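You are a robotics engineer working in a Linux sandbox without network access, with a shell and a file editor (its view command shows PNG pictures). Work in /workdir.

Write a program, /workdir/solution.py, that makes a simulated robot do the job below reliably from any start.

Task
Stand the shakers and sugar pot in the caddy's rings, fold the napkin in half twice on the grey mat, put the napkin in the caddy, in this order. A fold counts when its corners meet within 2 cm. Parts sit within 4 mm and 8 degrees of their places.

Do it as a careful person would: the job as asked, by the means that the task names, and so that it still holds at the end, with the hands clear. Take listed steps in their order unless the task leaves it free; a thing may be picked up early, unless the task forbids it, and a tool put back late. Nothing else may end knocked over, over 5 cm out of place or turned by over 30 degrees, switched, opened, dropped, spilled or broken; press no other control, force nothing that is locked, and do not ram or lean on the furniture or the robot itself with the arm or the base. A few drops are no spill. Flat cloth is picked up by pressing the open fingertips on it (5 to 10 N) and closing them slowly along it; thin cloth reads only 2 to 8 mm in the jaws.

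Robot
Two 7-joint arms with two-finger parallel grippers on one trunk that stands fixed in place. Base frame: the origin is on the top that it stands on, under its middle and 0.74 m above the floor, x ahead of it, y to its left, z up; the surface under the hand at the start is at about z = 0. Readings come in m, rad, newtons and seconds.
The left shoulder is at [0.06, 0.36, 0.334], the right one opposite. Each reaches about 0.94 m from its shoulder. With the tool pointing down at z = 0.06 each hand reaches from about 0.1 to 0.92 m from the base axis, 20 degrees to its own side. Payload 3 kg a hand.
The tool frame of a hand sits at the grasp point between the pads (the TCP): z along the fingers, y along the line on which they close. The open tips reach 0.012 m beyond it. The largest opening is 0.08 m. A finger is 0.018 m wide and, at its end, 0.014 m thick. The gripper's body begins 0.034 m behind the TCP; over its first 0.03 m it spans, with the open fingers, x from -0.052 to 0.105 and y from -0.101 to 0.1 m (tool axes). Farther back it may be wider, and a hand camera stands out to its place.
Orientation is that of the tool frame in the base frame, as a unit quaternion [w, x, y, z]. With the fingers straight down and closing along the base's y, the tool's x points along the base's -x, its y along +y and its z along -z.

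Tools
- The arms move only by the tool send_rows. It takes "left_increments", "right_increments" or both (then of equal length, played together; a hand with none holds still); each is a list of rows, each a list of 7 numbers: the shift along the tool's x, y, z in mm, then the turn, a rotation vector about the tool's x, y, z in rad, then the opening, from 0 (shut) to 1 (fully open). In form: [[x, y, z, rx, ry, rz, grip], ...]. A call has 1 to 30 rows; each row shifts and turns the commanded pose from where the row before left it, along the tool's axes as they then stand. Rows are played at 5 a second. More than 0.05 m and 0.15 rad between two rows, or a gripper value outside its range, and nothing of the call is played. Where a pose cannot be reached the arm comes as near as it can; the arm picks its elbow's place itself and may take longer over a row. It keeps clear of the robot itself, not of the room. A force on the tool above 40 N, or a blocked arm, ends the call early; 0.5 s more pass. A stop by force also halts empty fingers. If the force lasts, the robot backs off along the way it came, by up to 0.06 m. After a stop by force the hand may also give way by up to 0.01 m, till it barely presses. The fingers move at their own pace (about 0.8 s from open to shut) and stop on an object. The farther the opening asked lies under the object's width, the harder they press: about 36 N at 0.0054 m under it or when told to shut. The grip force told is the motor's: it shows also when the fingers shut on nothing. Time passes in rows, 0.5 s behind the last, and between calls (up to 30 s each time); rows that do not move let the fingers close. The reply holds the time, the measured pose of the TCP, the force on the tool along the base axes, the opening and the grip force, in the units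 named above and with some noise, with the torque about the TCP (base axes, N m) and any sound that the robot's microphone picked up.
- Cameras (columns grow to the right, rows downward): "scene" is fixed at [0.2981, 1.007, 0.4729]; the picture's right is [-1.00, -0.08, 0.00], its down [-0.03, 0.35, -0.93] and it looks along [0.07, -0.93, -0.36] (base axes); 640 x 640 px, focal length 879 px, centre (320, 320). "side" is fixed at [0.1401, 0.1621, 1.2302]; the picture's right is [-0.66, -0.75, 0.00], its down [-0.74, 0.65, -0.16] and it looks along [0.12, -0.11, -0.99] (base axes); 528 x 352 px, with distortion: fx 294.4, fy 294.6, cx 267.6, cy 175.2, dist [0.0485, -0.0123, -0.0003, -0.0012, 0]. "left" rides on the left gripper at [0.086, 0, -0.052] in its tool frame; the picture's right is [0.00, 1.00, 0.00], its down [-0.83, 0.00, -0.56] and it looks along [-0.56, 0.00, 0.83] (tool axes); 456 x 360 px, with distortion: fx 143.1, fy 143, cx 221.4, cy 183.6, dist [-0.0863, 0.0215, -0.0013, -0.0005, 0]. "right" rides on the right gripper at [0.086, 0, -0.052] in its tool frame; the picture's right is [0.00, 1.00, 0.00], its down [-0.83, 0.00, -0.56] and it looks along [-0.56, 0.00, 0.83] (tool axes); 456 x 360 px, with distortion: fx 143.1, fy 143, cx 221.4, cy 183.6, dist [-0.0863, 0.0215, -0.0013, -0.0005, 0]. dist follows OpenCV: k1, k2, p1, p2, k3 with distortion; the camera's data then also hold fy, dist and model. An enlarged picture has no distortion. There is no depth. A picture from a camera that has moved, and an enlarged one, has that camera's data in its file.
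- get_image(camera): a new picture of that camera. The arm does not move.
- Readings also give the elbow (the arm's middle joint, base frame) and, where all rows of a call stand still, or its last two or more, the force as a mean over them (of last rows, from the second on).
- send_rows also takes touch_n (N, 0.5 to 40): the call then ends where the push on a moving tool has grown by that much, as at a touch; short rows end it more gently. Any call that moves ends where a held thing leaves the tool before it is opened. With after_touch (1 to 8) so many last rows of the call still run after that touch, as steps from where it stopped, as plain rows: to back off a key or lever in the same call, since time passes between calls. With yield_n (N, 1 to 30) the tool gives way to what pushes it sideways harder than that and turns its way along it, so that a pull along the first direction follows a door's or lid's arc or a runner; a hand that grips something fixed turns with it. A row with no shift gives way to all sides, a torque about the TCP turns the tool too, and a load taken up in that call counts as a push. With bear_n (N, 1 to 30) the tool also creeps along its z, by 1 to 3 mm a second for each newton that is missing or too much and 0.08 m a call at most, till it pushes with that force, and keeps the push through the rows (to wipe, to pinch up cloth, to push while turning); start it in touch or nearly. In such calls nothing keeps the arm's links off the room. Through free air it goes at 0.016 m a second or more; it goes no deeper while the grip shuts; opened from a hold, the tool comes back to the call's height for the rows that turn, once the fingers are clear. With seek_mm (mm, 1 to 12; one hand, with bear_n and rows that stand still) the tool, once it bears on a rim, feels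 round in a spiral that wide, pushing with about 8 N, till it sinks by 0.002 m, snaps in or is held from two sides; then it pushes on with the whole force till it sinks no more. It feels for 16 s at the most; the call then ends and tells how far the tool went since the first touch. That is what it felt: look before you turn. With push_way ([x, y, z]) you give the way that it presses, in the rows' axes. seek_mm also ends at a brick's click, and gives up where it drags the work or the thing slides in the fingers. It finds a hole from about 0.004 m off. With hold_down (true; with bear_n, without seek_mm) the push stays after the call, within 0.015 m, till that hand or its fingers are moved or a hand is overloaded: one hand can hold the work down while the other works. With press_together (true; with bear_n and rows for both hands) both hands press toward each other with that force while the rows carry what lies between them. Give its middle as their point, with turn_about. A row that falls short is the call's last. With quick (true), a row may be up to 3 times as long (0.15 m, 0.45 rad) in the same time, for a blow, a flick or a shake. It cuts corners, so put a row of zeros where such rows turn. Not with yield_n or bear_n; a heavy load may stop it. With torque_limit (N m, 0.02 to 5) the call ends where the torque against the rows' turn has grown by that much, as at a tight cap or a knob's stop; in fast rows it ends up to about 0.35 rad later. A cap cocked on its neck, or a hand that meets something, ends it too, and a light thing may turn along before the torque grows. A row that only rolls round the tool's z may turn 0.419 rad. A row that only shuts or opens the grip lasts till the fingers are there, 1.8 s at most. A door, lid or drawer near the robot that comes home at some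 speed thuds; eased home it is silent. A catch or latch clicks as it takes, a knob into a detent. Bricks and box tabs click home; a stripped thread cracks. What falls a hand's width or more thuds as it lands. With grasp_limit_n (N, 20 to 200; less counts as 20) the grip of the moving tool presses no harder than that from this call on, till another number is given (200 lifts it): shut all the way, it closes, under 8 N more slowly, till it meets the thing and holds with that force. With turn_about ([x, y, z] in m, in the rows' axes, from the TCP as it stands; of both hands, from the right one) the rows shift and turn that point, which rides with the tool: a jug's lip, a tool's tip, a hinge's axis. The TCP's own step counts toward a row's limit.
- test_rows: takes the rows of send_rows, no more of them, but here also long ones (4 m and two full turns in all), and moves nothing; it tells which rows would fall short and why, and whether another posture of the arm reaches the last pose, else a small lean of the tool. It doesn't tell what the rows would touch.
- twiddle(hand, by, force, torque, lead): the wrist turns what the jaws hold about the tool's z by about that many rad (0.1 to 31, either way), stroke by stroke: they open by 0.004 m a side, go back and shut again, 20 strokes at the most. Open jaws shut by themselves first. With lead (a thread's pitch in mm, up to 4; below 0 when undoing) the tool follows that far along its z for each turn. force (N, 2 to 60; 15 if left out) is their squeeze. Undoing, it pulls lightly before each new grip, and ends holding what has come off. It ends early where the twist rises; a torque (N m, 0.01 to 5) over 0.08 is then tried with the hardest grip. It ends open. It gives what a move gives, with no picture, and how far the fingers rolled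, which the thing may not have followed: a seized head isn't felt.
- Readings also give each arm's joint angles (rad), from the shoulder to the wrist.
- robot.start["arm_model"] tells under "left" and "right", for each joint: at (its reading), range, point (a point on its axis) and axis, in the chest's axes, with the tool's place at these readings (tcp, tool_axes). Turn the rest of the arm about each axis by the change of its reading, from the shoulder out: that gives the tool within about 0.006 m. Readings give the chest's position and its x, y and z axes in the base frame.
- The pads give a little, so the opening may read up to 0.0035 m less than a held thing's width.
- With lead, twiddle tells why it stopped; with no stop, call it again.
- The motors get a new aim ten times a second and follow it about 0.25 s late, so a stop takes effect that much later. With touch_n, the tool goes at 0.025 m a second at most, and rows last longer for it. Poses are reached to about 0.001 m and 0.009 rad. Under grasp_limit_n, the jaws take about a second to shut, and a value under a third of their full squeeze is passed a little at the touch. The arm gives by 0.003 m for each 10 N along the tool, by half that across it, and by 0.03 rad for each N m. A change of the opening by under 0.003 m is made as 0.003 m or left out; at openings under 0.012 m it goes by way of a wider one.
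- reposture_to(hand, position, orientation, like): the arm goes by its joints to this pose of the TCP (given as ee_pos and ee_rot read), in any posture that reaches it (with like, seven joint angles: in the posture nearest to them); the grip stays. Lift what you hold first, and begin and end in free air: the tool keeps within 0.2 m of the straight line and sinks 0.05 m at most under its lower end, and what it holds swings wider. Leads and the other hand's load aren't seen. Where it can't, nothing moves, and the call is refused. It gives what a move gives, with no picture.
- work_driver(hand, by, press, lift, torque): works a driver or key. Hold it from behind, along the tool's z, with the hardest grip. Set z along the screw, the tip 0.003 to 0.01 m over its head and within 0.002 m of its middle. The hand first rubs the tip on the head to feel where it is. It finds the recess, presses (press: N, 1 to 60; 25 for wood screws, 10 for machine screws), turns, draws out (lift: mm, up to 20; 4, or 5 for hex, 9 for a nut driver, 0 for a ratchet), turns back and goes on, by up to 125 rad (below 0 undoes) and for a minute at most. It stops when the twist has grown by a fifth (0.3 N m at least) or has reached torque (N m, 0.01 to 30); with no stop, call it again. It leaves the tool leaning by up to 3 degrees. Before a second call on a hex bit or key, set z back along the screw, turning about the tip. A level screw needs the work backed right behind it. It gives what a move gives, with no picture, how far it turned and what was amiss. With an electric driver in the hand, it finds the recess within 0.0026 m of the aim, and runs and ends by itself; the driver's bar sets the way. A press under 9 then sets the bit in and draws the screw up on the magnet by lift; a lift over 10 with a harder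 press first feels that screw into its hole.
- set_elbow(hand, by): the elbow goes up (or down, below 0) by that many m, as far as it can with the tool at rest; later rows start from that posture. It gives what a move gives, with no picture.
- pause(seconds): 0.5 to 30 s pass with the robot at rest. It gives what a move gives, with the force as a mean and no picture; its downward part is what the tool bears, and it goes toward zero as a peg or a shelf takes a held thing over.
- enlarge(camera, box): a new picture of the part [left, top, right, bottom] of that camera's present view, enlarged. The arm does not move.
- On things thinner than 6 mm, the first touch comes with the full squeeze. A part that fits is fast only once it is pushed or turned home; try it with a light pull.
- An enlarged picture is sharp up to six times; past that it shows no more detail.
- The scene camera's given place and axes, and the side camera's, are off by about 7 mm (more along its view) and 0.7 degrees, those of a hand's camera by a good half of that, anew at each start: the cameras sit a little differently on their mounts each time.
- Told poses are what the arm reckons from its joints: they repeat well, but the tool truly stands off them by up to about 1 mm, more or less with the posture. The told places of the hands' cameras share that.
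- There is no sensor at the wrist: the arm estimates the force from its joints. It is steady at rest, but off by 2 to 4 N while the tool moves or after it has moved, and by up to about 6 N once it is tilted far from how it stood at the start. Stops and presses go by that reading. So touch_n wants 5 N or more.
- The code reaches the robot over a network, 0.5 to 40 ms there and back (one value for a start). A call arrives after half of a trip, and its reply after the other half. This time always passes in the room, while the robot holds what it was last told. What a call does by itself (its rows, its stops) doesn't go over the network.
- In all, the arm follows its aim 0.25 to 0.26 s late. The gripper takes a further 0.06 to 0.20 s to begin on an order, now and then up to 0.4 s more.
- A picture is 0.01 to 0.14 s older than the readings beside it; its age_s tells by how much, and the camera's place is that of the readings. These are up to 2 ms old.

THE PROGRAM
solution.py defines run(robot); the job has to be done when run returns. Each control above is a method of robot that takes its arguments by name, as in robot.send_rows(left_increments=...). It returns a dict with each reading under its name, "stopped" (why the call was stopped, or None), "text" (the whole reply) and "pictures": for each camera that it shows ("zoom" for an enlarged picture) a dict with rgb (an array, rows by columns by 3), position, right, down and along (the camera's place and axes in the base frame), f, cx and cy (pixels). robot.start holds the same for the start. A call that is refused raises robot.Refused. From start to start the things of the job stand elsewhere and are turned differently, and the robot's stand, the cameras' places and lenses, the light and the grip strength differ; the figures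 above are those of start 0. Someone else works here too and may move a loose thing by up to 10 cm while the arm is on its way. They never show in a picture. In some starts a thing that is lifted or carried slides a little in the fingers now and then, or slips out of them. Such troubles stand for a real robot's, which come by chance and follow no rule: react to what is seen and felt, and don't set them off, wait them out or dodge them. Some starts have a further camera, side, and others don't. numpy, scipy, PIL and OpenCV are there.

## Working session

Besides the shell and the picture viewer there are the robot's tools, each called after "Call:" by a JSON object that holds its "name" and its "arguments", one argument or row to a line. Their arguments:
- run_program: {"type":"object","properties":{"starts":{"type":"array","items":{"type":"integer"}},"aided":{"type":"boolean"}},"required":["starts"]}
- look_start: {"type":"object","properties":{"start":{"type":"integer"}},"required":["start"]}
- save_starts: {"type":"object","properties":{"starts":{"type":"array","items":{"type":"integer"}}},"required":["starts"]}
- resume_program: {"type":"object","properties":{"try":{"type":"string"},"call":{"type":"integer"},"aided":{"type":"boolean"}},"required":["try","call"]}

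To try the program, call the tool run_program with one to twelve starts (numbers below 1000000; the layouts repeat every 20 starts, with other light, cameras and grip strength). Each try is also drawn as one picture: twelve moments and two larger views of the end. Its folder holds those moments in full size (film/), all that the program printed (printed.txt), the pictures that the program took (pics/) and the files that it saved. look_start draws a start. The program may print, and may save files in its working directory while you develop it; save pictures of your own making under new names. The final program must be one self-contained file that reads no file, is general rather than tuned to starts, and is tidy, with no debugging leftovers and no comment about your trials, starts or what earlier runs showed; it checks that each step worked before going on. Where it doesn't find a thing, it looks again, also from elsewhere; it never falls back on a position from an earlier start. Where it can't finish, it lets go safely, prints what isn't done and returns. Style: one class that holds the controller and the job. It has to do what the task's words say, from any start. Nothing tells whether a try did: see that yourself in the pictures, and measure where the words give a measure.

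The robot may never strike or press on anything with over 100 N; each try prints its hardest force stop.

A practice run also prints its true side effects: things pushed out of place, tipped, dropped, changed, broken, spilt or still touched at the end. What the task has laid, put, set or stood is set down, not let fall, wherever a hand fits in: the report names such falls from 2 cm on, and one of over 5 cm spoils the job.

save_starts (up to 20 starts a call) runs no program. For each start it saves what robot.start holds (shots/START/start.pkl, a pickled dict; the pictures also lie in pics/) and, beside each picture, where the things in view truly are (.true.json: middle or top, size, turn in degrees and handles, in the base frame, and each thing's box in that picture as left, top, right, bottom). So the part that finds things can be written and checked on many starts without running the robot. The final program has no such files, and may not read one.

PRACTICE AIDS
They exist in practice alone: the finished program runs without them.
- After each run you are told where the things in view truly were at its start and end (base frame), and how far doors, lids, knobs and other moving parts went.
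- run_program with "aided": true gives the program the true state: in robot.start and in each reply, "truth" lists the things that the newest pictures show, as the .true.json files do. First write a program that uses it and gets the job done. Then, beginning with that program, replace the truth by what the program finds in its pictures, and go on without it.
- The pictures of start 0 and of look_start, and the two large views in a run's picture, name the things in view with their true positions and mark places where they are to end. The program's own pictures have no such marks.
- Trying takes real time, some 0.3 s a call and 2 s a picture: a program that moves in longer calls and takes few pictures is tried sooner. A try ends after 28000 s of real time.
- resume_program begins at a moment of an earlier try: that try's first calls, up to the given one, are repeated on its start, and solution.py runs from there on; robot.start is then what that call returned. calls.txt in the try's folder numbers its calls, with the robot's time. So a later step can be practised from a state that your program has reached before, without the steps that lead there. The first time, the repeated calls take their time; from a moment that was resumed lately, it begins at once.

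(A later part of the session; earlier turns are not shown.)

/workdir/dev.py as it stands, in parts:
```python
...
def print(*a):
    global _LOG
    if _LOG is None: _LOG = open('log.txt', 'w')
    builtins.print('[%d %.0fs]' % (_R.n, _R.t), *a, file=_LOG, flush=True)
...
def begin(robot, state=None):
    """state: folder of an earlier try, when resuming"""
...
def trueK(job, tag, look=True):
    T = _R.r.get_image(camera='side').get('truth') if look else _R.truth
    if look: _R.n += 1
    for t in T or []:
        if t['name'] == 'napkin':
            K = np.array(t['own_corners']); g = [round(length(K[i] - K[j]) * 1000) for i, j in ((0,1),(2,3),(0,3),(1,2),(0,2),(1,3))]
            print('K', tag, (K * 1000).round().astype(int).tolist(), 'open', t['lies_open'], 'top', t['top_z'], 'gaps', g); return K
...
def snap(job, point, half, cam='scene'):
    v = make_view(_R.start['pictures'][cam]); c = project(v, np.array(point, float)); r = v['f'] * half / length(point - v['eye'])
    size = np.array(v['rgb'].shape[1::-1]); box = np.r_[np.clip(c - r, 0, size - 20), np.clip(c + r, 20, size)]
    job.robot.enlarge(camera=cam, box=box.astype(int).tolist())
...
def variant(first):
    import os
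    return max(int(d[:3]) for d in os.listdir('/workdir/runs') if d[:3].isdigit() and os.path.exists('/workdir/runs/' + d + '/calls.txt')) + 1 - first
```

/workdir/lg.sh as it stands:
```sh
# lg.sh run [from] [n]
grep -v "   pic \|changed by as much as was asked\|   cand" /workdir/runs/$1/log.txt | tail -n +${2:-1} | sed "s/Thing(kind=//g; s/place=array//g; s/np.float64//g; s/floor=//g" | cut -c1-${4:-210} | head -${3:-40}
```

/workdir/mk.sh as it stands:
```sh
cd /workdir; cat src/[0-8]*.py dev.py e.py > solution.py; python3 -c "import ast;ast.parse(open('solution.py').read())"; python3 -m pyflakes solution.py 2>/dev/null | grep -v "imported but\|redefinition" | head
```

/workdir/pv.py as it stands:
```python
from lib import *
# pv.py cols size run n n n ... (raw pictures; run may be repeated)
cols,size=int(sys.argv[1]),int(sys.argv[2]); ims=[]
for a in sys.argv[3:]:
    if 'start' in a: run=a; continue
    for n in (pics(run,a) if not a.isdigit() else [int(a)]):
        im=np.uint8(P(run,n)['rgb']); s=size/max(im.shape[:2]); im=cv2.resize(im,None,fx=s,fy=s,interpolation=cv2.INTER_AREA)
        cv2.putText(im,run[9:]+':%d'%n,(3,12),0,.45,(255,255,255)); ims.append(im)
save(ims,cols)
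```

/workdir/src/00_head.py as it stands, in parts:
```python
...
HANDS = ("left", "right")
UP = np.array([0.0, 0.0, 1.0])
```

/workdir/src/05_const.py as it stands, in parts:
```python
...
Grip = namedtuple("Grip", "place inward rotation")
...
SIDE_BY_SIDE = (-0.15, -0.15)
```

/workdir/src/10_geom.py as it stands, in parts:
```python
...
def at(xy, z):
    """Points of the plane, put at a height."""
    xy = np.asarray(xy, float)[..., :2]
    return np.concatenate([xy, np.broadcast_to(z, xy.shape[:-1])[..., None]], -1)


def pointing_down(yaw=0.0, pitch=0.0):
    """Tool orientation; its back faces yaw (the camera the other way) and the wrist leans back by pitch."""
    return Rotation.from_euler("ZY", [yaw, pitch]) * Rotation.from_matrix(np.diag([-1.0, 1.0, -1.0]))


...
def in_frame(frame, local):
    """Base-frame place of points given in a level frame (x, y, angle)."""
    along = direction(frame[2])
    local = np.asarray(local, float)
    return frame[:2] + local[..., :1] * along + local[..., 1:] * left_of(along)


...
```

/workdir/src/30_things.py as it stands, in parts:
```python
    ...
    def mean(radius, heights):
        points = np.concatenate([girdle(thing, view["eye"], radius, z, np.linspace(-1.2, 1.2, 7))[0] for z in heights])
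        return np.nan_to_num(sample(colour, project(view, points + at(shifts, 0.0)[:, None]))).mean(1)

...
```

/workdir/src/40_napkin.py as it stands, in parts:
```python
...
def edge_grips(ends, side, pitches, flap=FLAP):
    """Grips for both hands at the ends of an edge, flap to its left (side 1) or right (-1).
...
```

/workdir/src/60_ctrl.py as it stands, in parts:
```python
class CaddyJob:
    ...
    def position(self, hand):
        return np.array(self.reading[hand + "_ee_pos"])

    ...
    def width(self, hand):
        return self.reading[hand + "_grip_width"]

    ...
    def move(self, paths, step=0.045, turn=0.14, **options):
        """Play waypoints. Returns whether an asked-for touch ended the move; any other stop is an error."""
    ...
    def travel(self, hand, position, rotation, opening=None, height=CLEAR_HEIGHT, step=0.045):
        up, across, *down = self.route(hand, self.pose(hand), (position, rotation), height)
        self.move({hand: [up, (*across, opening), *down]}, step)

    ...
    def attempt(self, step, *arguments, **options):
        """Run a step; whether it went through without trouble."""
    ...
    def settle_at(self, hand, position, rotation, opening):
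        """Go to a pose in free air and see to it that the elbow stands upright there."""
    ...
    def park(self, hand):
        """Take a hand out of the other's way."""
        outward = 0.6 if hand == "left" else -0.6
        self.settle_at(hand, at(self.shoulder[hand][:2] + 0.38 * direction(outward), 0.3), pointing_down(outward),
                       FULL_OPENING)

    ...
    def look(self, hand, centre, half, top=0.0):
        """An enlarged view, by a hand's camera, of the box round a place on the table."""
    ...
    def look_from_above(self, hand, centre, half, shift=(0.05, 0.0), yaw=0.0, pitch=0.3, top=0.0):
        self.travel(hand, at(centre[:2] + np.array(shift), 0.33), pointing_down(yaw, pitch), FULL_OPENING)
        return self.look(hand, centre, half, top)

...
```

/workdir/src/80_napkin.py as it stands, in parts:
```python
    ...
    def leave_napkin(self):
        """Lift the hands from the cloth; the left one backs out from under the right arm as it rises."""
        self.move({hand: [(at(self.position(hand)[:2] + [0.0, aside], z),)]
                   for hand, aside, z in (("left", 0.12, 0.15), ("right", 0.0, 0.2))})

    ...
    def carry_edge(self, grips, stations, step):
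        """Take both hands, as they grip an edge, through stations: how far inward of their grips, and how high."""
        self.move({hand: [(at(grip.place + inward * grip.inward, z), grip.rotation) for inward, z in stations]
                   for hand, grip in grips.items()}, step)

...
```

View /workdir/v/m.png

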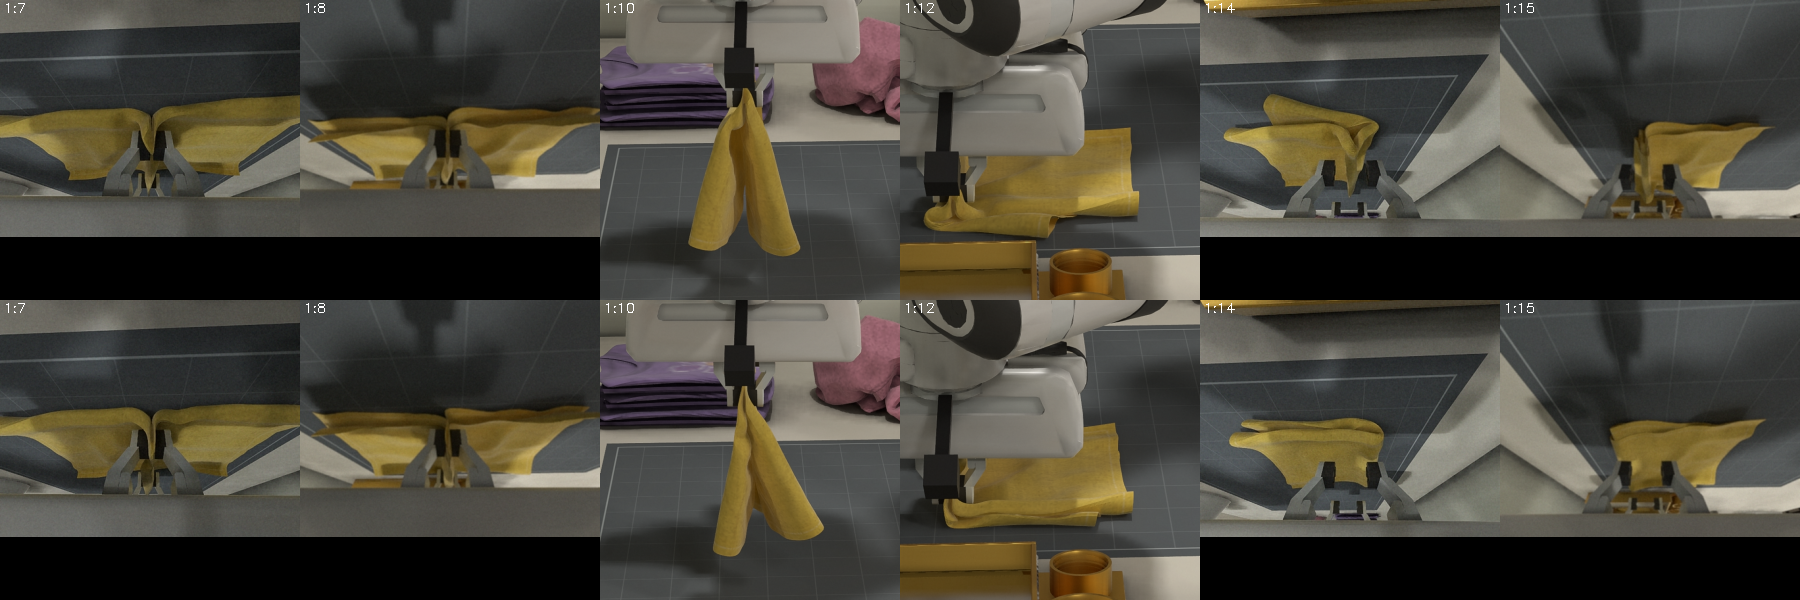

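```bash
cd /workdir
ls runs | tail -3
cat > e.py <<'EOF'
@guarded
def run(robot):
    job=begin(robot,'/workdir/runs/034_start1'); self=job
    Q=np.array([[338, -242], [503, -253], [510, -78], [350, -73]])/1000
    k=variant(41)
    w,bear,two=[(0.08,8,1),(0.08,8,0)][k]
    print('V',k,w,bear,two); c=Q.mean(0)
    grips = edge_grips([(Q[2]+Q[3])/2,(Q[0]+Q[1])/2], -1, SIDE_BY_SIDE, 0.0)
    if not two: grips={'right':Grip(c,grips['right'].inward,pointing_down(np.pi/2))}
    def pics(tag,half=0.1):
        job.look('right',job.position('right'),half,0.03); snap(job,sum(job.position(h) for h in grips)/len(grips)-0.02*UP,0.13)
        trueK(job,tag,False)
    self.settle_at("right", at(grips["right"].place, 0.18), grips["right"].rotation, w)
    if two: self.travel("left", at(grips["left"].place, 0.1), grips["left"].rotation, w, 0.13)
    self.carry_edge(grips,[(0,0.018+z) for z in (0.04, 0.02, 0.008, 0.004, 0.002)],0.045)
    self.move({hand: [(None,)] * 4+[(None, None, (1 - part) * w) for part in np.arange(1, 13) / 12] for hand, grip in grips.items()}, bear_n=bear, grasp_limit_n=200)
    self.move({hand: [(self.position(hand) + z * UP,) for z in (0.006, 0.014)] for hand in grips})
    print("pinch", [(self.position(hand), self.width(hand)) for hand in grips]); pics('held')
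    self.carry_edge(grips, ((0.0, 0.04), (0.0, 0.16)), 0.02); pics('hang')
    ends={h:g._replace(place=g.place+job.caddy[:2]-c) for h,g in grips.items()}
    self.carry_edge(ends, ((0.0, 0.16),(0.0, 0.05),(0,0.024)), 0.015); pics('laid')
    self.move({hand: [(None,)] * 4+[(None, None, part * w) for part in np.arange(1, 13) / 12] for hand, grip in grips.items()}, bear_n=5)
    self.move({hand: [(self.position(hand) + z * UP,) for z in (0.006, 0.06)] for hand in grips}); pics('open')
EOF
sh mk.sh
```

```text
038_start1
039_start1
040_start1
```

Call:
{"name": "resume_program", "arguments": {
  "try": "034_start1",
  "call": 91,
  "aided": true
}}

```text
start 1: the program ran to its end; ended at 233 s after 20 calls; force stops 0; side effects: none; picture: runs/041_start1/film.png
truly, at the start (base frame, m): shaker middle [0.232, 0.28, 0.037], turned 112.0 degrees; shaker middle [0.421, 0.312, 0.037], turned 122.0 degrees; sugar pot middle [0.34, 0.346, 0.037], turned 117.0 degrees; napkin middle [0.276, 0.108, 0.014], its own corners [[0.219, 0.187, 0.001], [0.19, 0.031, 0.001], [0.351, 0.022, 0.001], [0.353, 0.205, 0.001]], 30% lying open; grey mat top [0.4, -0.285, 0.0], turned 90.0 degrees; caddy top [0.575, 0.125, 0.005], turned 90.0 degrees; caddy middle [0.544, 0.125, 0.013], turned 90.0 degrees
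truly, at the end (base frame, m): shaker middle [0.232, 0.28, 0.037], turned 112.0 degrees; shaker middle [0.421, 0.312, 0.037], turned 122.0 degrees; sugar pot middle [0.34, 0.346, 0.037], turned 117.0 degrees; napkin middle [0.584, 0.131, 0.017], its own corners [[0.545, 0.051, 0.006], [0.509, 0.066, 0.011], [0.509, 0.055, 0.017], [0.577, 0.083, 0.006]], 19% lying open; grey mat top [0.4, -0.285, 0.0], turned 90.0 degrees; caddy top [0.575, 0.125, 0.005], turned 90.0 degrees; caddy middle [0.544, 0.125, 0.013], turned 90.0 degrees
```

Call:
{"name": "resume_program", "arguments": {
  "try": "034_start1",
  "call": 91,
  "aided": true
}}

```text
start 1: the program ran to its end; ended at 216 s after 19 calls; force stops 0; side effects: none; picture: runs/042_start1/film.png
truly, at the start (base frame, m): shaker middle [0.232, 0.28, 0.037], turned 112.0 degrees; shaker middle [0.421, 0.312, 0.037], turned 122.0 degrees; sugar pot middle [0.34, 0.346, 0.037], turned 117.0 degrees; napkin middle [0.276, 0.108, 0.014], its own corners [[0.219, 0.187, 0.001], [0.19, 0.031, 0.001], [0.351, 0.022, 0.001], [0.353, 0.205, 0.001]], 30% lying open; grey mat top [0.4, -0.285, 0.0], turned 90.0 degrees; caddy top [0.575, 0.125, 0.005], turned 90.0 degrees; caddy middle [0.544, 0.125, 0.013], turned 90.0 degrees
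truly, at the end (base frame, m): shaker middle [0.232, 0.28, 0.037], turned 112.0 degrees; shaker middle [0.421, 0.312, 0.037], turned 122.0 degrees; sugar pot middle [0.34, 0.346, 0.037], turned 117.0 degrees; napkin middle [0.57, 0.131, 0.019], its own corners [[0.521, 0.058, 0.006], [0.509, 0.092, 0.006], [0.505, 0.054, 0.012], [0.569, 0.065, 0.006]], 19% lying open; grey mat top [0.4, -0.285, 0.0], turned 90.0 degrees; caddy top [0.575, 0.125, 0.005], turned 90.0 degrees; caddy middle [0.544, 0.125, 0.013], turned 90.0 degrees
```

```bash
cd /workdir && for r in 041 042; do sh lg.sh ${r}_start1 1 9 200; done; python3 pv.py 4 340 041_start1 pic 042_start1 pic
```

```text
[1 185s] V 0 0.08 8 1
[7 214s] pinch [(array([ 0.4301, -0.0938,  0.0287]), 0.0038), (array([ 0.4205, -0.2271,  0.028 ]), 0.0074)]
[9 214s] K held [[368, -236, 5], [374, -219, 14], [384, -229, 11], [366, -221, 1]] open 0.16 top 0.055 gaps [20, 22, 16, 14, 18, 15]
[12 216s] K hang [[406, -238, 91], [401, -222, 101], [404, -232, 113], [418, -220, 86]] open 0.1 top 0.186 gaps [20, 33, 22, 16, 23, 23]
[16 223s] K laid [[550, 51, 6], [527, 63, 18], [543, 50, 19], [578, 74, 5]] open 0.13 top 0.051 gaps [29, 45, 36, 21, 15, 54]
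[20 233s] K open [[545, 51, 6], [509, 66, 11], [509, 55, 17], [577, 83, 6]] open 0.19 top 0.042 gaps [39, 74, 45, 13, 38, 70]
[1 185s] V 1 0.08 8 0
[6 199s] pinch [(array([ 0.4248, -0.163 ,  0.0261]), 0.0037)]
[8 199s] K held [[371, -240, 9], [375, -222, 13], [379, -224, 13], [371, -230, 1]] open 0.17 top 0.049 gaps [19, 16, 13, 4, 18, 15]
[11 201s] K hang [[402, -240, 104], [395, -223, 105], [391, -224, 120], [423, -225, 90]] open 0.1 top 0.178 gaps [18, 44, 29, 16, 25, 32]
[15 209s] K laid [[523, 62, 12], [520, 84, 18], [526, 69, 32], [567, 63, 6]] open 0.13 top 0.057 gaps [23, 49, 44, 21, 21, 53]
[19 216s] K open [[521, 58, 6], [509, 92, 6], [505, 54, 12], [569, 65, 6]] open 0.19 top 0.057 gaps [36, 65, 49, 39, 18, 66]
```

View /workdir/v/m.png

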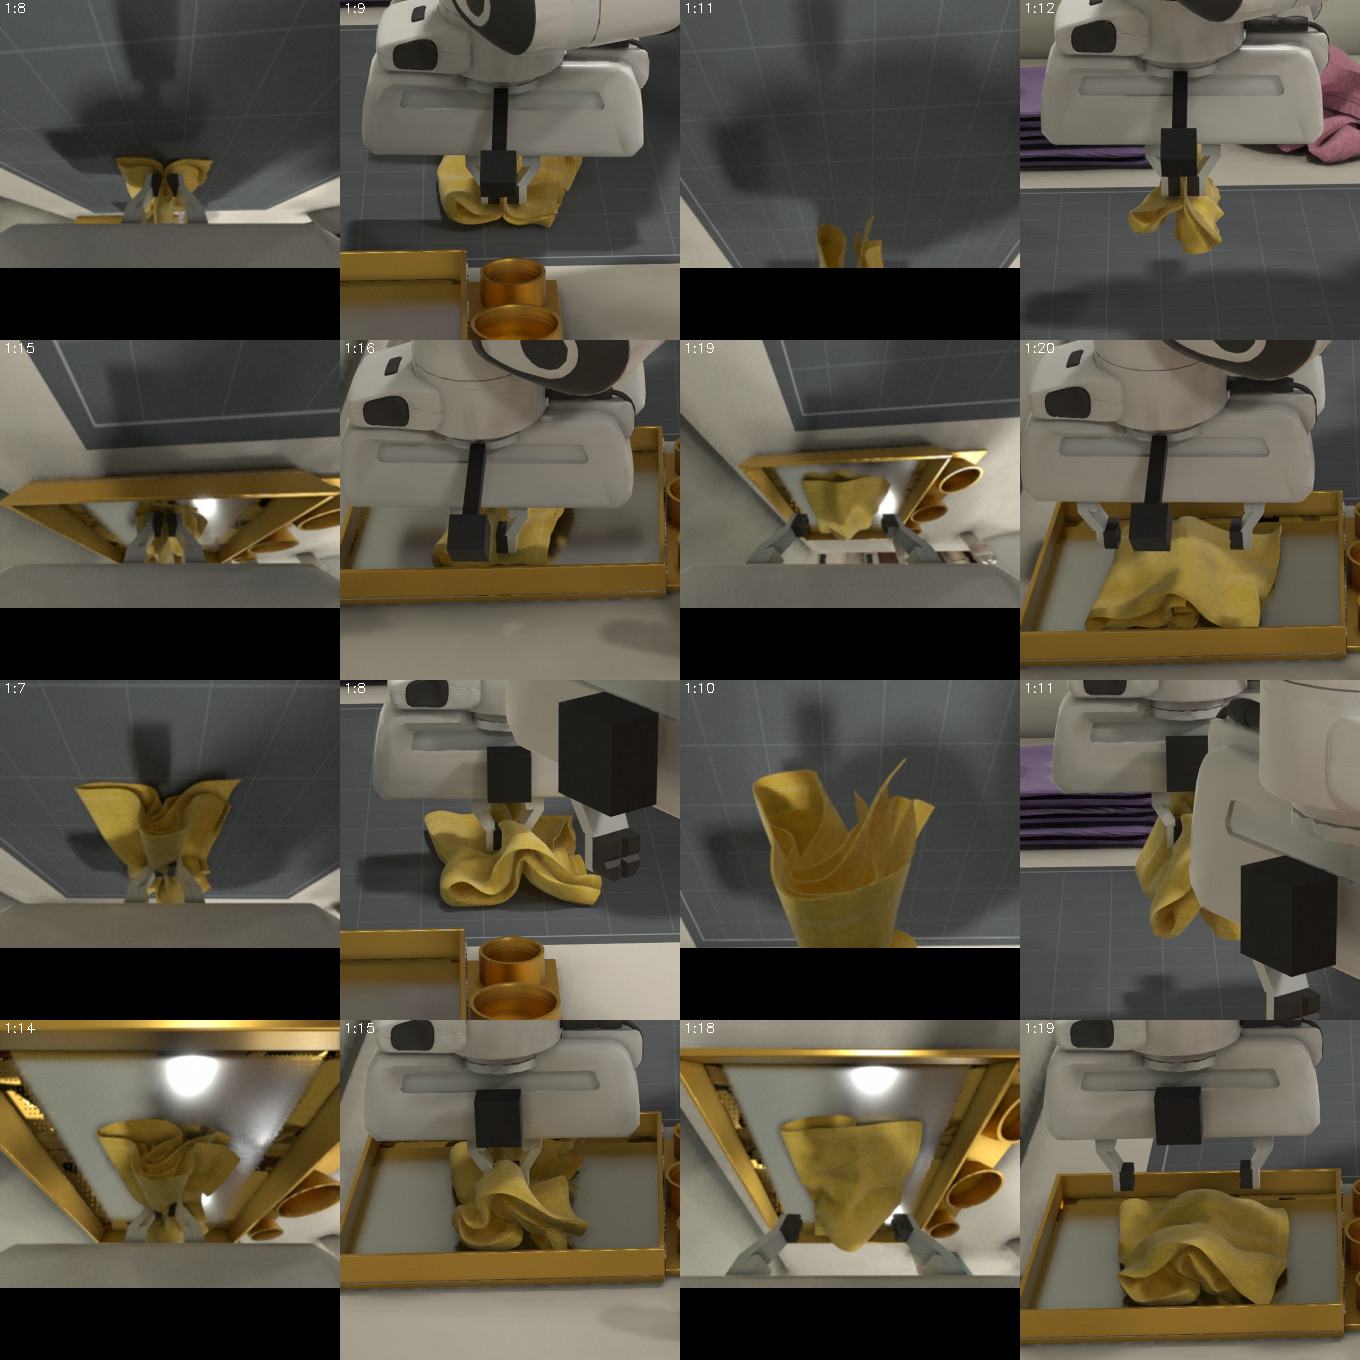

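```bash
cd /workdir
cat > e.py <<'EOF'
@guarded
def run(robot):
    job=begin(robot,'/workdir/runs/034_start1'); self=job
    Q=np.array([[338, -242], [503, -253], [510, -78], [350, -73]])/1000
    k=variant(43)
    w,bear,stub,back=[(0.08,8,0.014,0.02),(0.06,8,0.014,0.02)][k]
    print('V',k,w,bear,stub,back); c=Q.mean(0)
    grips = edge_grips(Q[[2,1]], -1, SIDE_BY_SIDE, stub+w/2)
    def pics(tag,half=0.1):
        snap(job,sum(job.position(h) for h in grips)/len(grips)-0.02*UP,0.11)
        trueK(job,tag,False)
    self.settle_at("right", at(grips["right"].place, 0.18), grips["right"].rotation, w)
    self.travel("left", at(grips["left"].place, 0.1), grips["left"].rotation, w, 0.13)
    self.carry_edge(grips,[(0,0.018+z) for z in (0.04, 0.02, 0.008, 0.004, 0.002)],0.045)
    self.move({hand: [(None,)] * 4+[(None, None, (1 - part) * w) for part in np.arange(1, 13) / 12] for hand, grip in grips.items()}, bear_n=bear, grasp_limit_n=200)
    self.move({hand: [(self.position(hand) + z * UP,) for z in (0.006, 0.014)] for hand in grips})
    print("pinch", [(self.position(hand), self.width(hand)) for hand in grips]); pics('held')
    self.carry_edge(grips, ((0.0, 0.04), (0.0, 0.19)), 0.02); pics('hang')
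    rest=0.165-stub-w
    ends=edge_grips([in_frame(self.caddy, (-0.0825+rest+back, side * 0.0875)) for side in (1, -1)], -1, SIDE_BY_SIDE,0.0)
    d=rest+back+0.01
    self.carry_edge(ends, ((d, 0.19),(d, rest+0.04),(d*0.55,rest*0.8+0.025),(0.015,0.045),(0,0.03),(0,0.024)), 0.012); pics('laid')
    self.move({hand: [(None,)] * 4+[(self.position(hand)-at(g.inward,0)*part*(w/2-back), None, part * w) for part in np.arange(1, 13) / 12] for hand, g in ends.items()}, bear_n=5)
    self.move({hand: [(self.position(hand) + z * UP,) for z in (0.006, 0.06)] for hand in grips}); pics('open')
    job.leave_napkin(); job.park('left'); job.look_from_above('right',job.caddy,0.13,(0.0,0.0))
EOF
sh mk.sh
```

```text
(no output)
```

Call:
{"name": "resume_program", "arguments": {
  "try": "034_start1",
  "call": 91,
  "aided": true
}}

```text
start 1: the program ran to its end; ended at 236 s after 21 calls; force stops 0; side effects: none; picture: runs/043_start1/film.png
truly, at the start (base frame, m): shaker middle [0.232, 0.28, 0.037], turned 112.0 degrees; shaker middle [0.421, 0.312, 0.037], turned 122.0 degrees; sugar pot middle [0.34, 0.346, 0.037], turned 117.0 degrees; napkin middle [0.276, 0.108, 0.014], its own corners [[0.219, 0.187, 0.001], [0.19, 0.031, 0.001], [0.351, 0.022, 0.001], [0.353, 0.205, 0.001]], 30% lying open; grey mat top [0.4, -0.285, 0.0], turned 90.0 degrees; caddy top [0.575, 0.125, 0.005], turned 90.0 degrees; caddy middle [0.544, 0.125, 0.013], turned 90.0 degrees
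truly, at the end (base frame, m): shaker middle [0.232, 0.28, 0.037], turned 112.0 degrees; shaker middle [0.421, 0.312, 0.037], turned 122.0 degrees; sugar pot middle [0.34, 0.346, 0.037], turned 117.0 degrees; napkin middle [0.564, 0.132, 0.016], its own corners [[0.495, 0.047, 0.007], [0.494, 0.064, 0.02], [0.502, 0.054, 0.018], [0.489, 0.071, 0.007]], 17% lying open; grey mat top [0.4, -0.285, 0.0], turned 90.0 degrees; caddy top [0.575, 0.125, 0.005], turned 90.0 degrees; caddy middle [0.544, 0.125, 0.013], turned 90.0 degrees
```

Call:
{"name": "resume_program", "arguments": {
  "try": "034_start1",
  "call": 91,
  "aided": true
}}

```text
start 1: the program ran to its end; ended at 235 s after 21 calls; force stops 0; side effects: none; picture: runs/044_start1/film.png
truly, at the start (base frame, m): shaker middle [0.232, 0.28, 0.037], turned 112.0 degrees; shaker middle [0.421, 0.312, 0.037], turned 122.0 degrees; sugar pot middle [0.34, 0.346, 0.037], turned 117.0 degrees; napkin middle [0.276, 0.108, 0.014], its own corners [[0.219, 0.187, 0.001], [0.19, 0.031, 0.001], [0.351, 0.022, 0.001], [0.353, 0.205, 0.001]], 30% lying open; grey mat top [0.4, -0.285, 0.0], turned 90.0 degrees; caddy top [0.575, 0.125, 0.005], turned 90.0 degrees; caddy middle [0.544, 0.125, 0.013], turned 90.0 degrees
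truly, at the end (base frame, m): shaker middle [0.232, 0.28, 0.037], turned 112.0 degrees; shaker middle [0.421, 0.312, 0.037], turned 122.0 degrees; sugar pot middle [0.34, 0.346, 0.037], turned 117.0 degrees; napkin middle [0.567, 0.127, 0.012], its own corners [[0.511, 0.026, 0.011], [0.506, 0.051, 0.017], [0.508, 0.047, 0.019], [0.495, 0.051, 0.008]], 22% lying open; grey mat top [0.4, -0.285, 0.0], turned 90.0 degrees; caddy top [0.575, 0.125, 0.005], turned 90.0 degrees; caddy middle [0.544, 0.125, 0.013], turned 90.0 degrees
```

```bash
cd /workdir && for r in 043 044; do sh lg.sh ${r}_start1 1 9 200; done; python3 pv.py 5 320 043_start1 pic 044_start1 pic
```

```text
[1 185s] V 0 0.08 8 0.014 0.02
[7 209s] pinch [(array([ 0.4558, -0.0949,  0.0255]), 0.0059), (array([ 0.4489, -0.231 ,  0.0253]), 0.0056)]
[8 209s] K held [[366, -234, 6], [374, -220, 15], [386, -229, 15], [365, -221, 3]] open 0.16 top 0.047 gaps [18, 25, 13, 15, 22, 15]
[10 211s] K hang [[432, -235, 93], [425, -223, 104], [424, -234, 118], [452, -220, 82]] open 0.07 top 0.211 gaps [18, 48, 27, 18, 26, 35]
[13 221s] K laid [[500, 48, 10], [507, 61, 19], [519, 50, 18], [489, 71, 7]] open 0.16 top 0.049 gaps [17, 38, 26, 16, 21, 24]
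[16 226s] K open [[495, 47, 7], [494, 64, 20], [502, 54, 18], [489, 71, 7]] open 0.17 top 0.044 gaps [21, 24, 25, 13, 15, 16]
[1 185s] V 1 0.06 8 0.014 0.02
[7 207s] pinch [(array([ 0.4658, -0.0952,  0.0258]), 0.0029), (array([ 0.4591, -0.2316,  0.0254]), 0.0052)]
[8 207s] K held [[365, -251, 10], [370, -231, 14], [382, -235, 15], [361, -239, 3]] open 0.19 top 0.043 gaps [21, 25, 14, 13, 24, 16]
[10 209s] K hang [[439, -252, 83], [436, -229, 91], [438, -236, 101], [460, -236, 68]] open 0.09 top 0.204 gaps [25, 40, 30, 12, 24, 34]
[13 219s] K laid [[513, 26, 13], [515, 52, 19], [526, 44, 18], [495, 51, 7]] open 0.2 top 0.05 gaps [27, 34, 31, 14, 23, 23]
[16 225s] K open [[511, 26, 11], [506, 51, 17], [508, 47, 19], [495, 51, 8]] open 0.22 top 0.036 gaps [26, 17, 30, 5, 23, 14]
```

View /workdir/v/m.png

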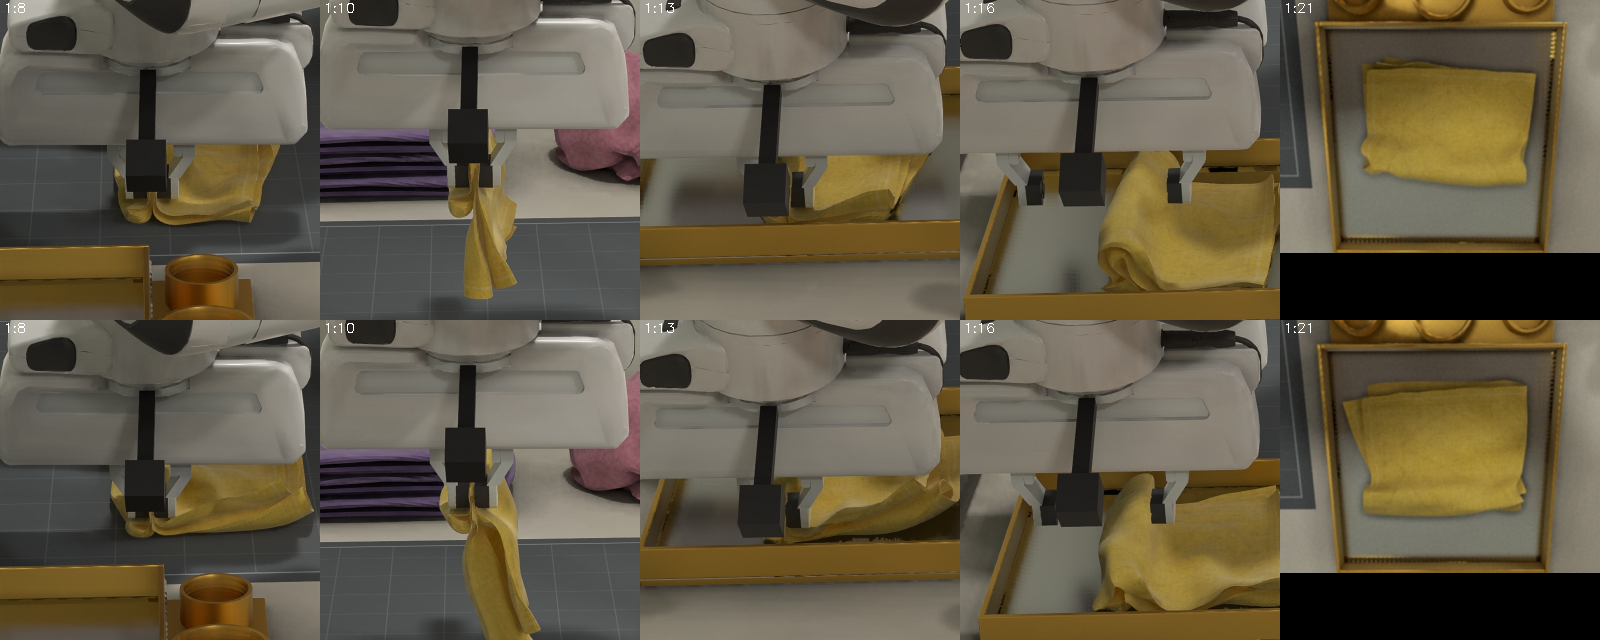

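```bash
cd /workdir && python3 - <<'EOF'
s=open('e.py').read()
s=s.replace("variant(43)","variant(45)").replace("w,bear,stub,back=[(0.08,8,0.014,0.02),(0.06,8,0.014,0.02)][k]","w,bear,stub,back=[(0.08,8,0.014,0.068),(0.06,8,0.02,0.055),(0.07,8,0.025,0.065)][k]")
s=s.replace("(d*0.55,rest*0.8+0.025),(0.015,0.045),(0,0.03),(0,0.024))","(d-0.045,rest*0.8+0.025),(d-rest-0.005,0.05),(0,0.045),(0.005,0.024))")
s=s.replace("; pics('held')","; trueK(job,'held')")
open('e.py','w').write(s)
EOF
sh mk.sh
```

```text
(no output)
```

Call:
{"name": "resume_program", "arguments": {
  "try": "034_start1",
  "call": 91,
  "aided": true
}}

```text
start 1: the program ran to its end; ended at 238 s after 21 calls; force stops 0; side effects: none; picture: runs/045_start1/film.png
truly, at the start (base frame, m): shaker middle [0.232, 0.28, 0.037], turned 112.0 degrees; shaker middle [0.421, 0.312, 0.037], turned 122.0 degrees; sugar pot middle [0.34, 0.346, 0.037], turned 117.0 degrees; napkin middle [0.276, 0.108, 0.014], its own corners [[0.219, 0.187, 0.001], [0.19, 0.031, 0.001], [0.351, 0.022, 0.001], [0.353, 0.205, 0.001]], 30% lying open; grey mat top [0.4, -0.285, 0.0], turned 90.0 degrees; caddy top [0.575, 0.125, 0.005], turned 90.0 degrees; caddy middle [0.544, 0.125, 0.013], turned 90.0 degrees
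truly, at the end (base frame, m): shaker middle [0.232, 0.28, 0.037], turned 112.0 degrees; shaker middle [0.421, 0.312, 0.037], turned 122.0 degrees; sugar pot middle [0.34, 0.346, 0.037], turned 117.0 degrees; napkin middle [0.594, 0.131, 0.014], its own corners [[0.54, 0.041, 0.011], [0.519, 0.062, 0.007], [0.514, 0.054, 0.014], [0.544, 0.057, 0.006]], 22% lying open; grey mat top [0.4, -0.285, 0.0], turned 90.0 degrees; caddy top [0.575, 0.125, 0.005], turned 90.0 degrees; caddy middle [0.544, 0.125, 0.013], turned 90.0 degrees
```

Call:
{"name": "resume_program", "arguments": {
  "try": "034_start1",
  "call": 91,
  "aided": true
}}

```text
start 1: the program ran to its end; ended at 203 s after 6 calls; force stops 0; side effects: spring napkin is still touched; picture: runs/046_start1/film.png
truly, at the start (base frame, m): shaker middle [0.232, 0.28, 0.037], turned 112.0 degrees; shaker middle [0.421, 0.312, 0.037], turned 122.0 degrees; sugar pot middle [0.34, 0.346, 0.037], turned 117.0 degrees; napkin middle [0.276, 0.108, 0.014], its own corners [[0.219, 0.187, 0.001], [0.19, 0.031, 0.001], [0.351, 0.022, 0.001], [0.353, 0.205, 0.001]], 30% lying open; grey mat top [0.4, -0.285, 0.0], turned 90.0 degrees; caddy top [0.575, 0.125, 0.005], turned 90.0 degrees; caddy middle [0.544, 0.125, 0.013], turned 90.0 degrees
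truly, at the end (base frame, m): shaker middle [0.232, 0.28, 0.037], turned 112.0 degrees; shaker middle [0.421, 0.312, 0.037], turned 122.0 degrees; sugar pot middle [0.34, 0.346, 0.037], turned 117.0 degrees; napkin middle [0.432, -0.157, 0.006], its own corners [[0.359, -0.245, 0.009], [0.363, -0.226, 0.015], [0.377, -0.232, 0.015], [0.358, -0.234, 0.003]], 21% lying open; grey mat top [0.4, -0.285, 0.0], turned 90.0 degrees; caddy top [0.575, 0.125, 0.005], turned 90.0 degrees; caddy middle [0.544, 0.125, 0.013], turned 90.0 degrees
EXC ^^^^^^^^^^^^^^^^^^^^^^^^^^^^^^^^^^^^^^^^^^^^^^^^^^^^^^^^^^^^^^^^^^^^^^^^^^^^^^^^^^^^^^^^^^^^^^^^^^^^^^^^^^^^^
  File "solution.py", line 619, in move
    raise RuntimeError(stopped)
RuntimeError: stopped in row 15 (left hand): the held thing left the tool; the commanded pose is now the measured one
```

```bash
cd /workdir && for r in 045 046; do sh lg.sh ${r}_start1 1 9 200; done; python3 pv.py 4 320 045_start1 pic 046_start1 pic
```

```text
[1 185s] V 0 0.08 8 0.014 0.068
[7 209s] pinch [(array([ 0.4563, -0.0947,  0.0275]), 0.0059), (array([ 0.45  , -0.2322,  0.0268]), 0.0036)]
[8 209s] K held [[368, -240, 7], [374, -225, 14], [387, -232, 16], [363, -227, 3]] open 0.17 top 0.049 gaps [18, 28, 14, 15, 22, 16]
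[10 211s] K hang [[428, -243, 102], [416, -226, 110], [419, -234, 121], [444, -230, 92]] open 0.09 top 0.211 gaps [22, 38, 23, 14, 23, 34]
[13 222s] K laid [[549, 40, 14], [553, 60, 21], [564, 51, 21], [544, 57, 7]] open 0.17 top 0.048 gaps [22, 25, 19, 14, 20, 17]
[16 227s] K open [[540, 41, 11], [519, 62, 7], [514, 54, 14], [544, 57, 6]] open 0.22 top 0.038 gaps [30, 31, 17, 12, 29, 26]
[1 185s] V 1 0.06 8 0.02 0.055
[6 203s]    >> run stopped in row 15 (left hand): the held thing left the tool; the commanded pose is now the measured one
[6 203s] Traceback (most recent call last):
  File "solution.py", line 1262, in run
    try: f(robot)
         ~^^^^^^^
  File "solution.py", line 1297, in run
    self.move({hand: [(None,)] * 4+[(None, None, (1 - part) * w) for part in np.arange(1, 13) / 12] for hand, grip in grips.items()}, bear_n=bear, grasp_limit_n=200)
    ~~~~~~~~~^^^^^^^^^^^^^^^^^^^^^^^^^^^^^^^^^^^^^^^^^^^^^^^^^^^^^^^^^^^^^^^^^^^^^^^^^^^^^^^^^^^^^^^^^^^^^^^^^^^^^^^^^^^^^^^^^^^^^^^^^^^^^^^^^^^^^^^^^^^^^^^^^^^^^^^^
```

View /workdir/v/m.png

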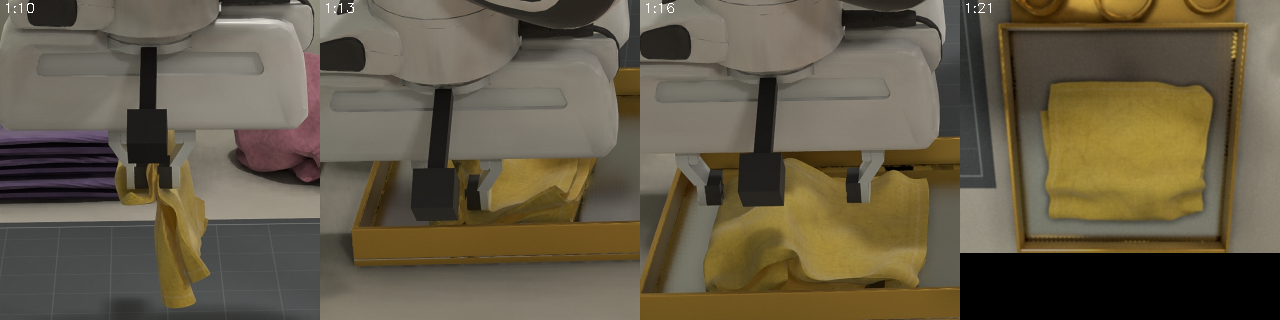

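```bash
cd /workdir && cat > e.py <<'EOF'
@guarded
def run(robot):
    job=begin(robot,'/workdir/runs/034_start1'); self=job
    Q=np.array([[338, -242], [503, -253], [510, -78], [350, -73]])/1000
    k=variant(47)
    w,bear,stub,back,bo=[(0.08,8,0.014,0.068,13),(0.06,8,0.02,0.055,13),(0.07,8,0.025,0.065,20)][k]
    print('V',k,w,bear,stub,back,bo); c=Q.mean(0)
    grips = edge_grips(Q[[2,1]], -1, SIDE_BY_SIDE, stub+w/2)
    def pics(tag,half=0.1):
        snap(job,sum(job.position(h) for h in grips)/len(grips)-0.02*UP,0.11)
        trueK(job,tag,False)
    self.settle_at("right", at(grips["right"].place, 0.18), grips["right"].rotation, w)
    self.travel("left", at(grips["left"].place, 0.1), grips["left"].rotation, w, 0.13)
    self.carry_edge(grips,[(0,0.018+z) for z in (0.04, 0.02, 0.008, 0.004, 0.002)],0.045)
    self.move({hand: [(None,)] * 4 for hand in grips}, bear_n=bear)
    for _ in range(3):
        W={h:self.width(h) for h in grips}; n=int(max(W.values())/0.007)+1
        if self.attempt(self.move,{hand: [(None, None, (1 - part) * W[hand]) for part in np.arange(1, n+1) / n] for hand in grips}, bear_n=bear, grasp_limit_n=200): break
    self.move({hand: [(self.position(hand) + z * UP,None,0) for z in (0.006, 0.014)] for hand in grips})
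    print("pinch", [(self.position(hand), self.width(hand)) for hand in grips]); trueK(job,'held')
    self.carry_edge(grips, ((0.0, 0.04), (0.0, 0.19)), 0.02); trueK(job,'hang')
    rest=0.165-stub-w
    ends=edge_grips([in_frame(self.caddy, (-0.0825+rest+back, side * 0.0875)) for side in (1, -1)], -1, SIDE_BY_SIDE,0.0)
    d=rest+back+0.01
    self.carry_edge(ends, ((d, 0.19),(d, rest+0.04),(d-0.045,rest*0.8+0.025),(d-rest-0.005,0.05),(0,0.045),(0.005,0.024)), 0.012)
    self.move({hand: [(None,)] * 5 for hand in grips}, bear_n=bo); print('z',[job.position(h)[2] for h in HANDS]); pics('laid')
    self.move({hand: [(self.position(hand)-at(g.inward,0)*part*(w/2-back), None, part * w) for part in np.arange(1, 17) / 16] for hand, g in ends.items()}, bear_n=bo); print('z',[job.position(h)[2] for h in HANDS]); pics('opened')
    self.move({hand: [(self.position(hand) + z * UP,) for z in (0.006, 0.06)] for hand in grips}); pics('up')
    job.leave_napkin(); job.park('left'); job.look_from_above('right',job.caddy,0.13,(0.0,0.0))
EOF
sh mk.sh
```

```text
(no output)
```

Call:
{"name": "resume_program", "arguments": {
  "try": "034_start1",
  "call": 91,
  "aided": true
}}

```text
start 1: the program ran to its end; ended at 239 s after 24 calls; force stops 0; side effects: none; picture: runs/047_start1/film.png
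truly, at the start (base frame, m): shaker middle [0.232, 0.28, 0.037], turned 112.0 degrees; shaker middle [0.421, 0.312, 0.037], turned 122.0 degrees; sugar pot middle [0.34, 0.346, 0.037], turned 117.0 degrees; napkin middle [0.276, 0.108, 0.014], its own corners [[0.219, 0.187, 0.001], [0.19, 0.031, 0.001], [0.351, 0.022, 0.001], [0.353, 0.205, 0.001]], 30% lying open; grey mat top [0.4, -0.285, 0.0], turned 90.0 degrees; caddy top [0.575, 0.125, 0.005], turned 90.0 degrees; caddy middle [0.544, 0.125, 0.013], turned 90.0 degrees
truly, at the end (base frame, m): shaker middle [0.232, 0.28, 0.037], turned 112.0 degrees; shaker middle [0.421, 0.312, 0.037], turned 122.0 degrees; sugar pot middle [0.34, 0.346, 0.037], turned 117.0 degrees; napkin middle [0.589, 0.133, 0.013], its own corners [[0.529, 0.049, 0.009], [0.506, 0.069, 0.009], [0.502, 0.06, 0.017], [0.541, 0.065, 0.006]], 23% lying open; grey mat top [0.4, -0.285, 0.0], turned 90.0 degrees; caddy top [0.575, 0.125, 0.005], turned 90.0 degrees; caddy middle [0.544, 0.125, 0.013], turned 90.0 degrees
```

Call:
{"name": "resume_program", "arguments": {
  "try": "034_start1",
  "call": 91,
  "aided": true
}}

```text
start 1: the program ran to its end; ended at 235 s after 24 calls; force stops 0; side effects: none; picture: runs/048_start1/film.png
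truly, at the start (base frame, m): shaker middle [0.232, 0.28, 0.037], turned 112.0 degrees; shaker middle [0.421, 0.312, 0.037], turned 122.0 degrees; sugar pot middle [0.34, 0.346, 0.037], turned 117.0 degrees; napkin middle [0.276, 0.108, 0.014], its own corners [[0.219, 0.187, 0.001], [0.19, 0.031, 0.001], [0.351, 0.022, 0.001], [0.353, 0.205, 0.001]], 30% lying open; grey mat top [0.4, -0.285, 0.0], turned 90.0 degrees; caddy top [0.575, 0.125, 0.005], turned 90.0 degrees; caddy middle [0.544, 0.125, 0.013], turned 90.0 degrees
truly, at the end (base frame, m): shaker middle [0.232, 0.28, 0.037], turned 112.0 degrees; shaker middle [0.421, 0.312, 0.037], turned 122.0 degrees; sugar pot middle [0.34, 0.346, 0.037], turned 117.0 degrees; napkin middle [0.584, 0.133, 0.011], its own corners [[0.495, 0.057, 0.006], [0.496, 0.069, 0.017], [0.499, 0.059, 0.017], [0.537, 0.053, 0.007]], 24% lying open; grey mat top [0.4, -0.285, 0.0], turned 90.0 degrees; caddy top [0.575, 0.125, 0.005], turned 90.0 degrees; caddy middle [0.544, 0.125, 0.013], turned 90.0 degrees
```

```bash
cd /workdir && for r in 047 048; do sh lg.sh ${r}_start1 1 12 200; done; python3 pv.py 4 320 047_start1 pic 048_start1 pic
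```

```text
[1 185s] V 0 0.08 8 0.014 0.068 13
[8 209s] pinch [(array([ 0.4563, -0.0946,  0.0274]), 0.0037), (array([ 0.4501, -0.232 ,  0.0251]), 0.0037)]
[9 209s] K held [[368, -237, 7], [375, -222, 14], [387, -228, 15], [365, -225, 3]] open 0.16 top 0.049 gaps [18, 25, 13, 13, 22, 15]
[11 211s] K hang [[439, -238, 94], [421, -221, 106], [426, -232, 117], [459, -223, 84]] open 0.08 top 0.21 gaps [28, 48, 27, 16, 27, 44]
[14 224s] z [(0.0299), (0.0203)]
[15 224s] K laid [[546, 46, 11], [551, 66, 20], [562, 55, 19], [542, 65, 7]] open 0.16 top 0.051 gaps [22, 25, 20, 16, 20, 16]
[16 228s] z [(0.0204), (0.0202)]
[17 228s] K opened [[532, 47, 5], [505, 69, 8], [502, 59, 14], [541, 65, 5]] open 0.23 top 0.034 gaps [35, 40, 20, 12, 34, 36]
[19 229s] K up [[529, 49, 9], [506, 69, 9], [502, 60, 17], [541, 65, 6]] open 0.23 top 0.036 gaps [30, 41, 20, 13, 30, 35]
[1 185s] V 1 0.06 8 0.02 0.055 13
[8 205s] pinch [(array([ 0.46  , -0.0945,  0.026 ]), 0.0029), (array([ 0.454 , -0.232 ,  0.0252]), 0.0031)]
[9 205s] K held [[360, -242, 10], [365, -221, 15], [378, -228, 15], [359, -233, 3]] open 0.19 top 0.047 gaps [22, 23, 11, 15, 23, 18]
[11 207s] K hang [[419, -242, 88], [418, -225, 97], [418, -230, 109], [448, -237, 87]] open 0.11 top 0.209 gaps [19, 38, 29, 13, 24, 34]
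[14 220s] z [(0.0224), (0.0204)]
[15 220s] K laid [[532, 45, 15], [535, 67, 19], [547, 58, 19], [540, 52, 7]] open 0.19 top 0.043 gaps [23, 15, 13, 15, 20, 20]
[16 224s] z [(0.0208), (0.0202)]
[17 224s] K opened [[495, 58, 7], [494, 72, 17], [498, 62, 16], [537, 53, 5]] open 0.24 top 0.035 gaps [17, 42, 42, 11, 10, 49]
[19 225s] K up [[495, 57, 6], [496, 69, 17], [499, 59, 17], [537, 53, 7]] open 0.24 top 0.028 gaps [16, 40, 42, 10, 12, 45]
```

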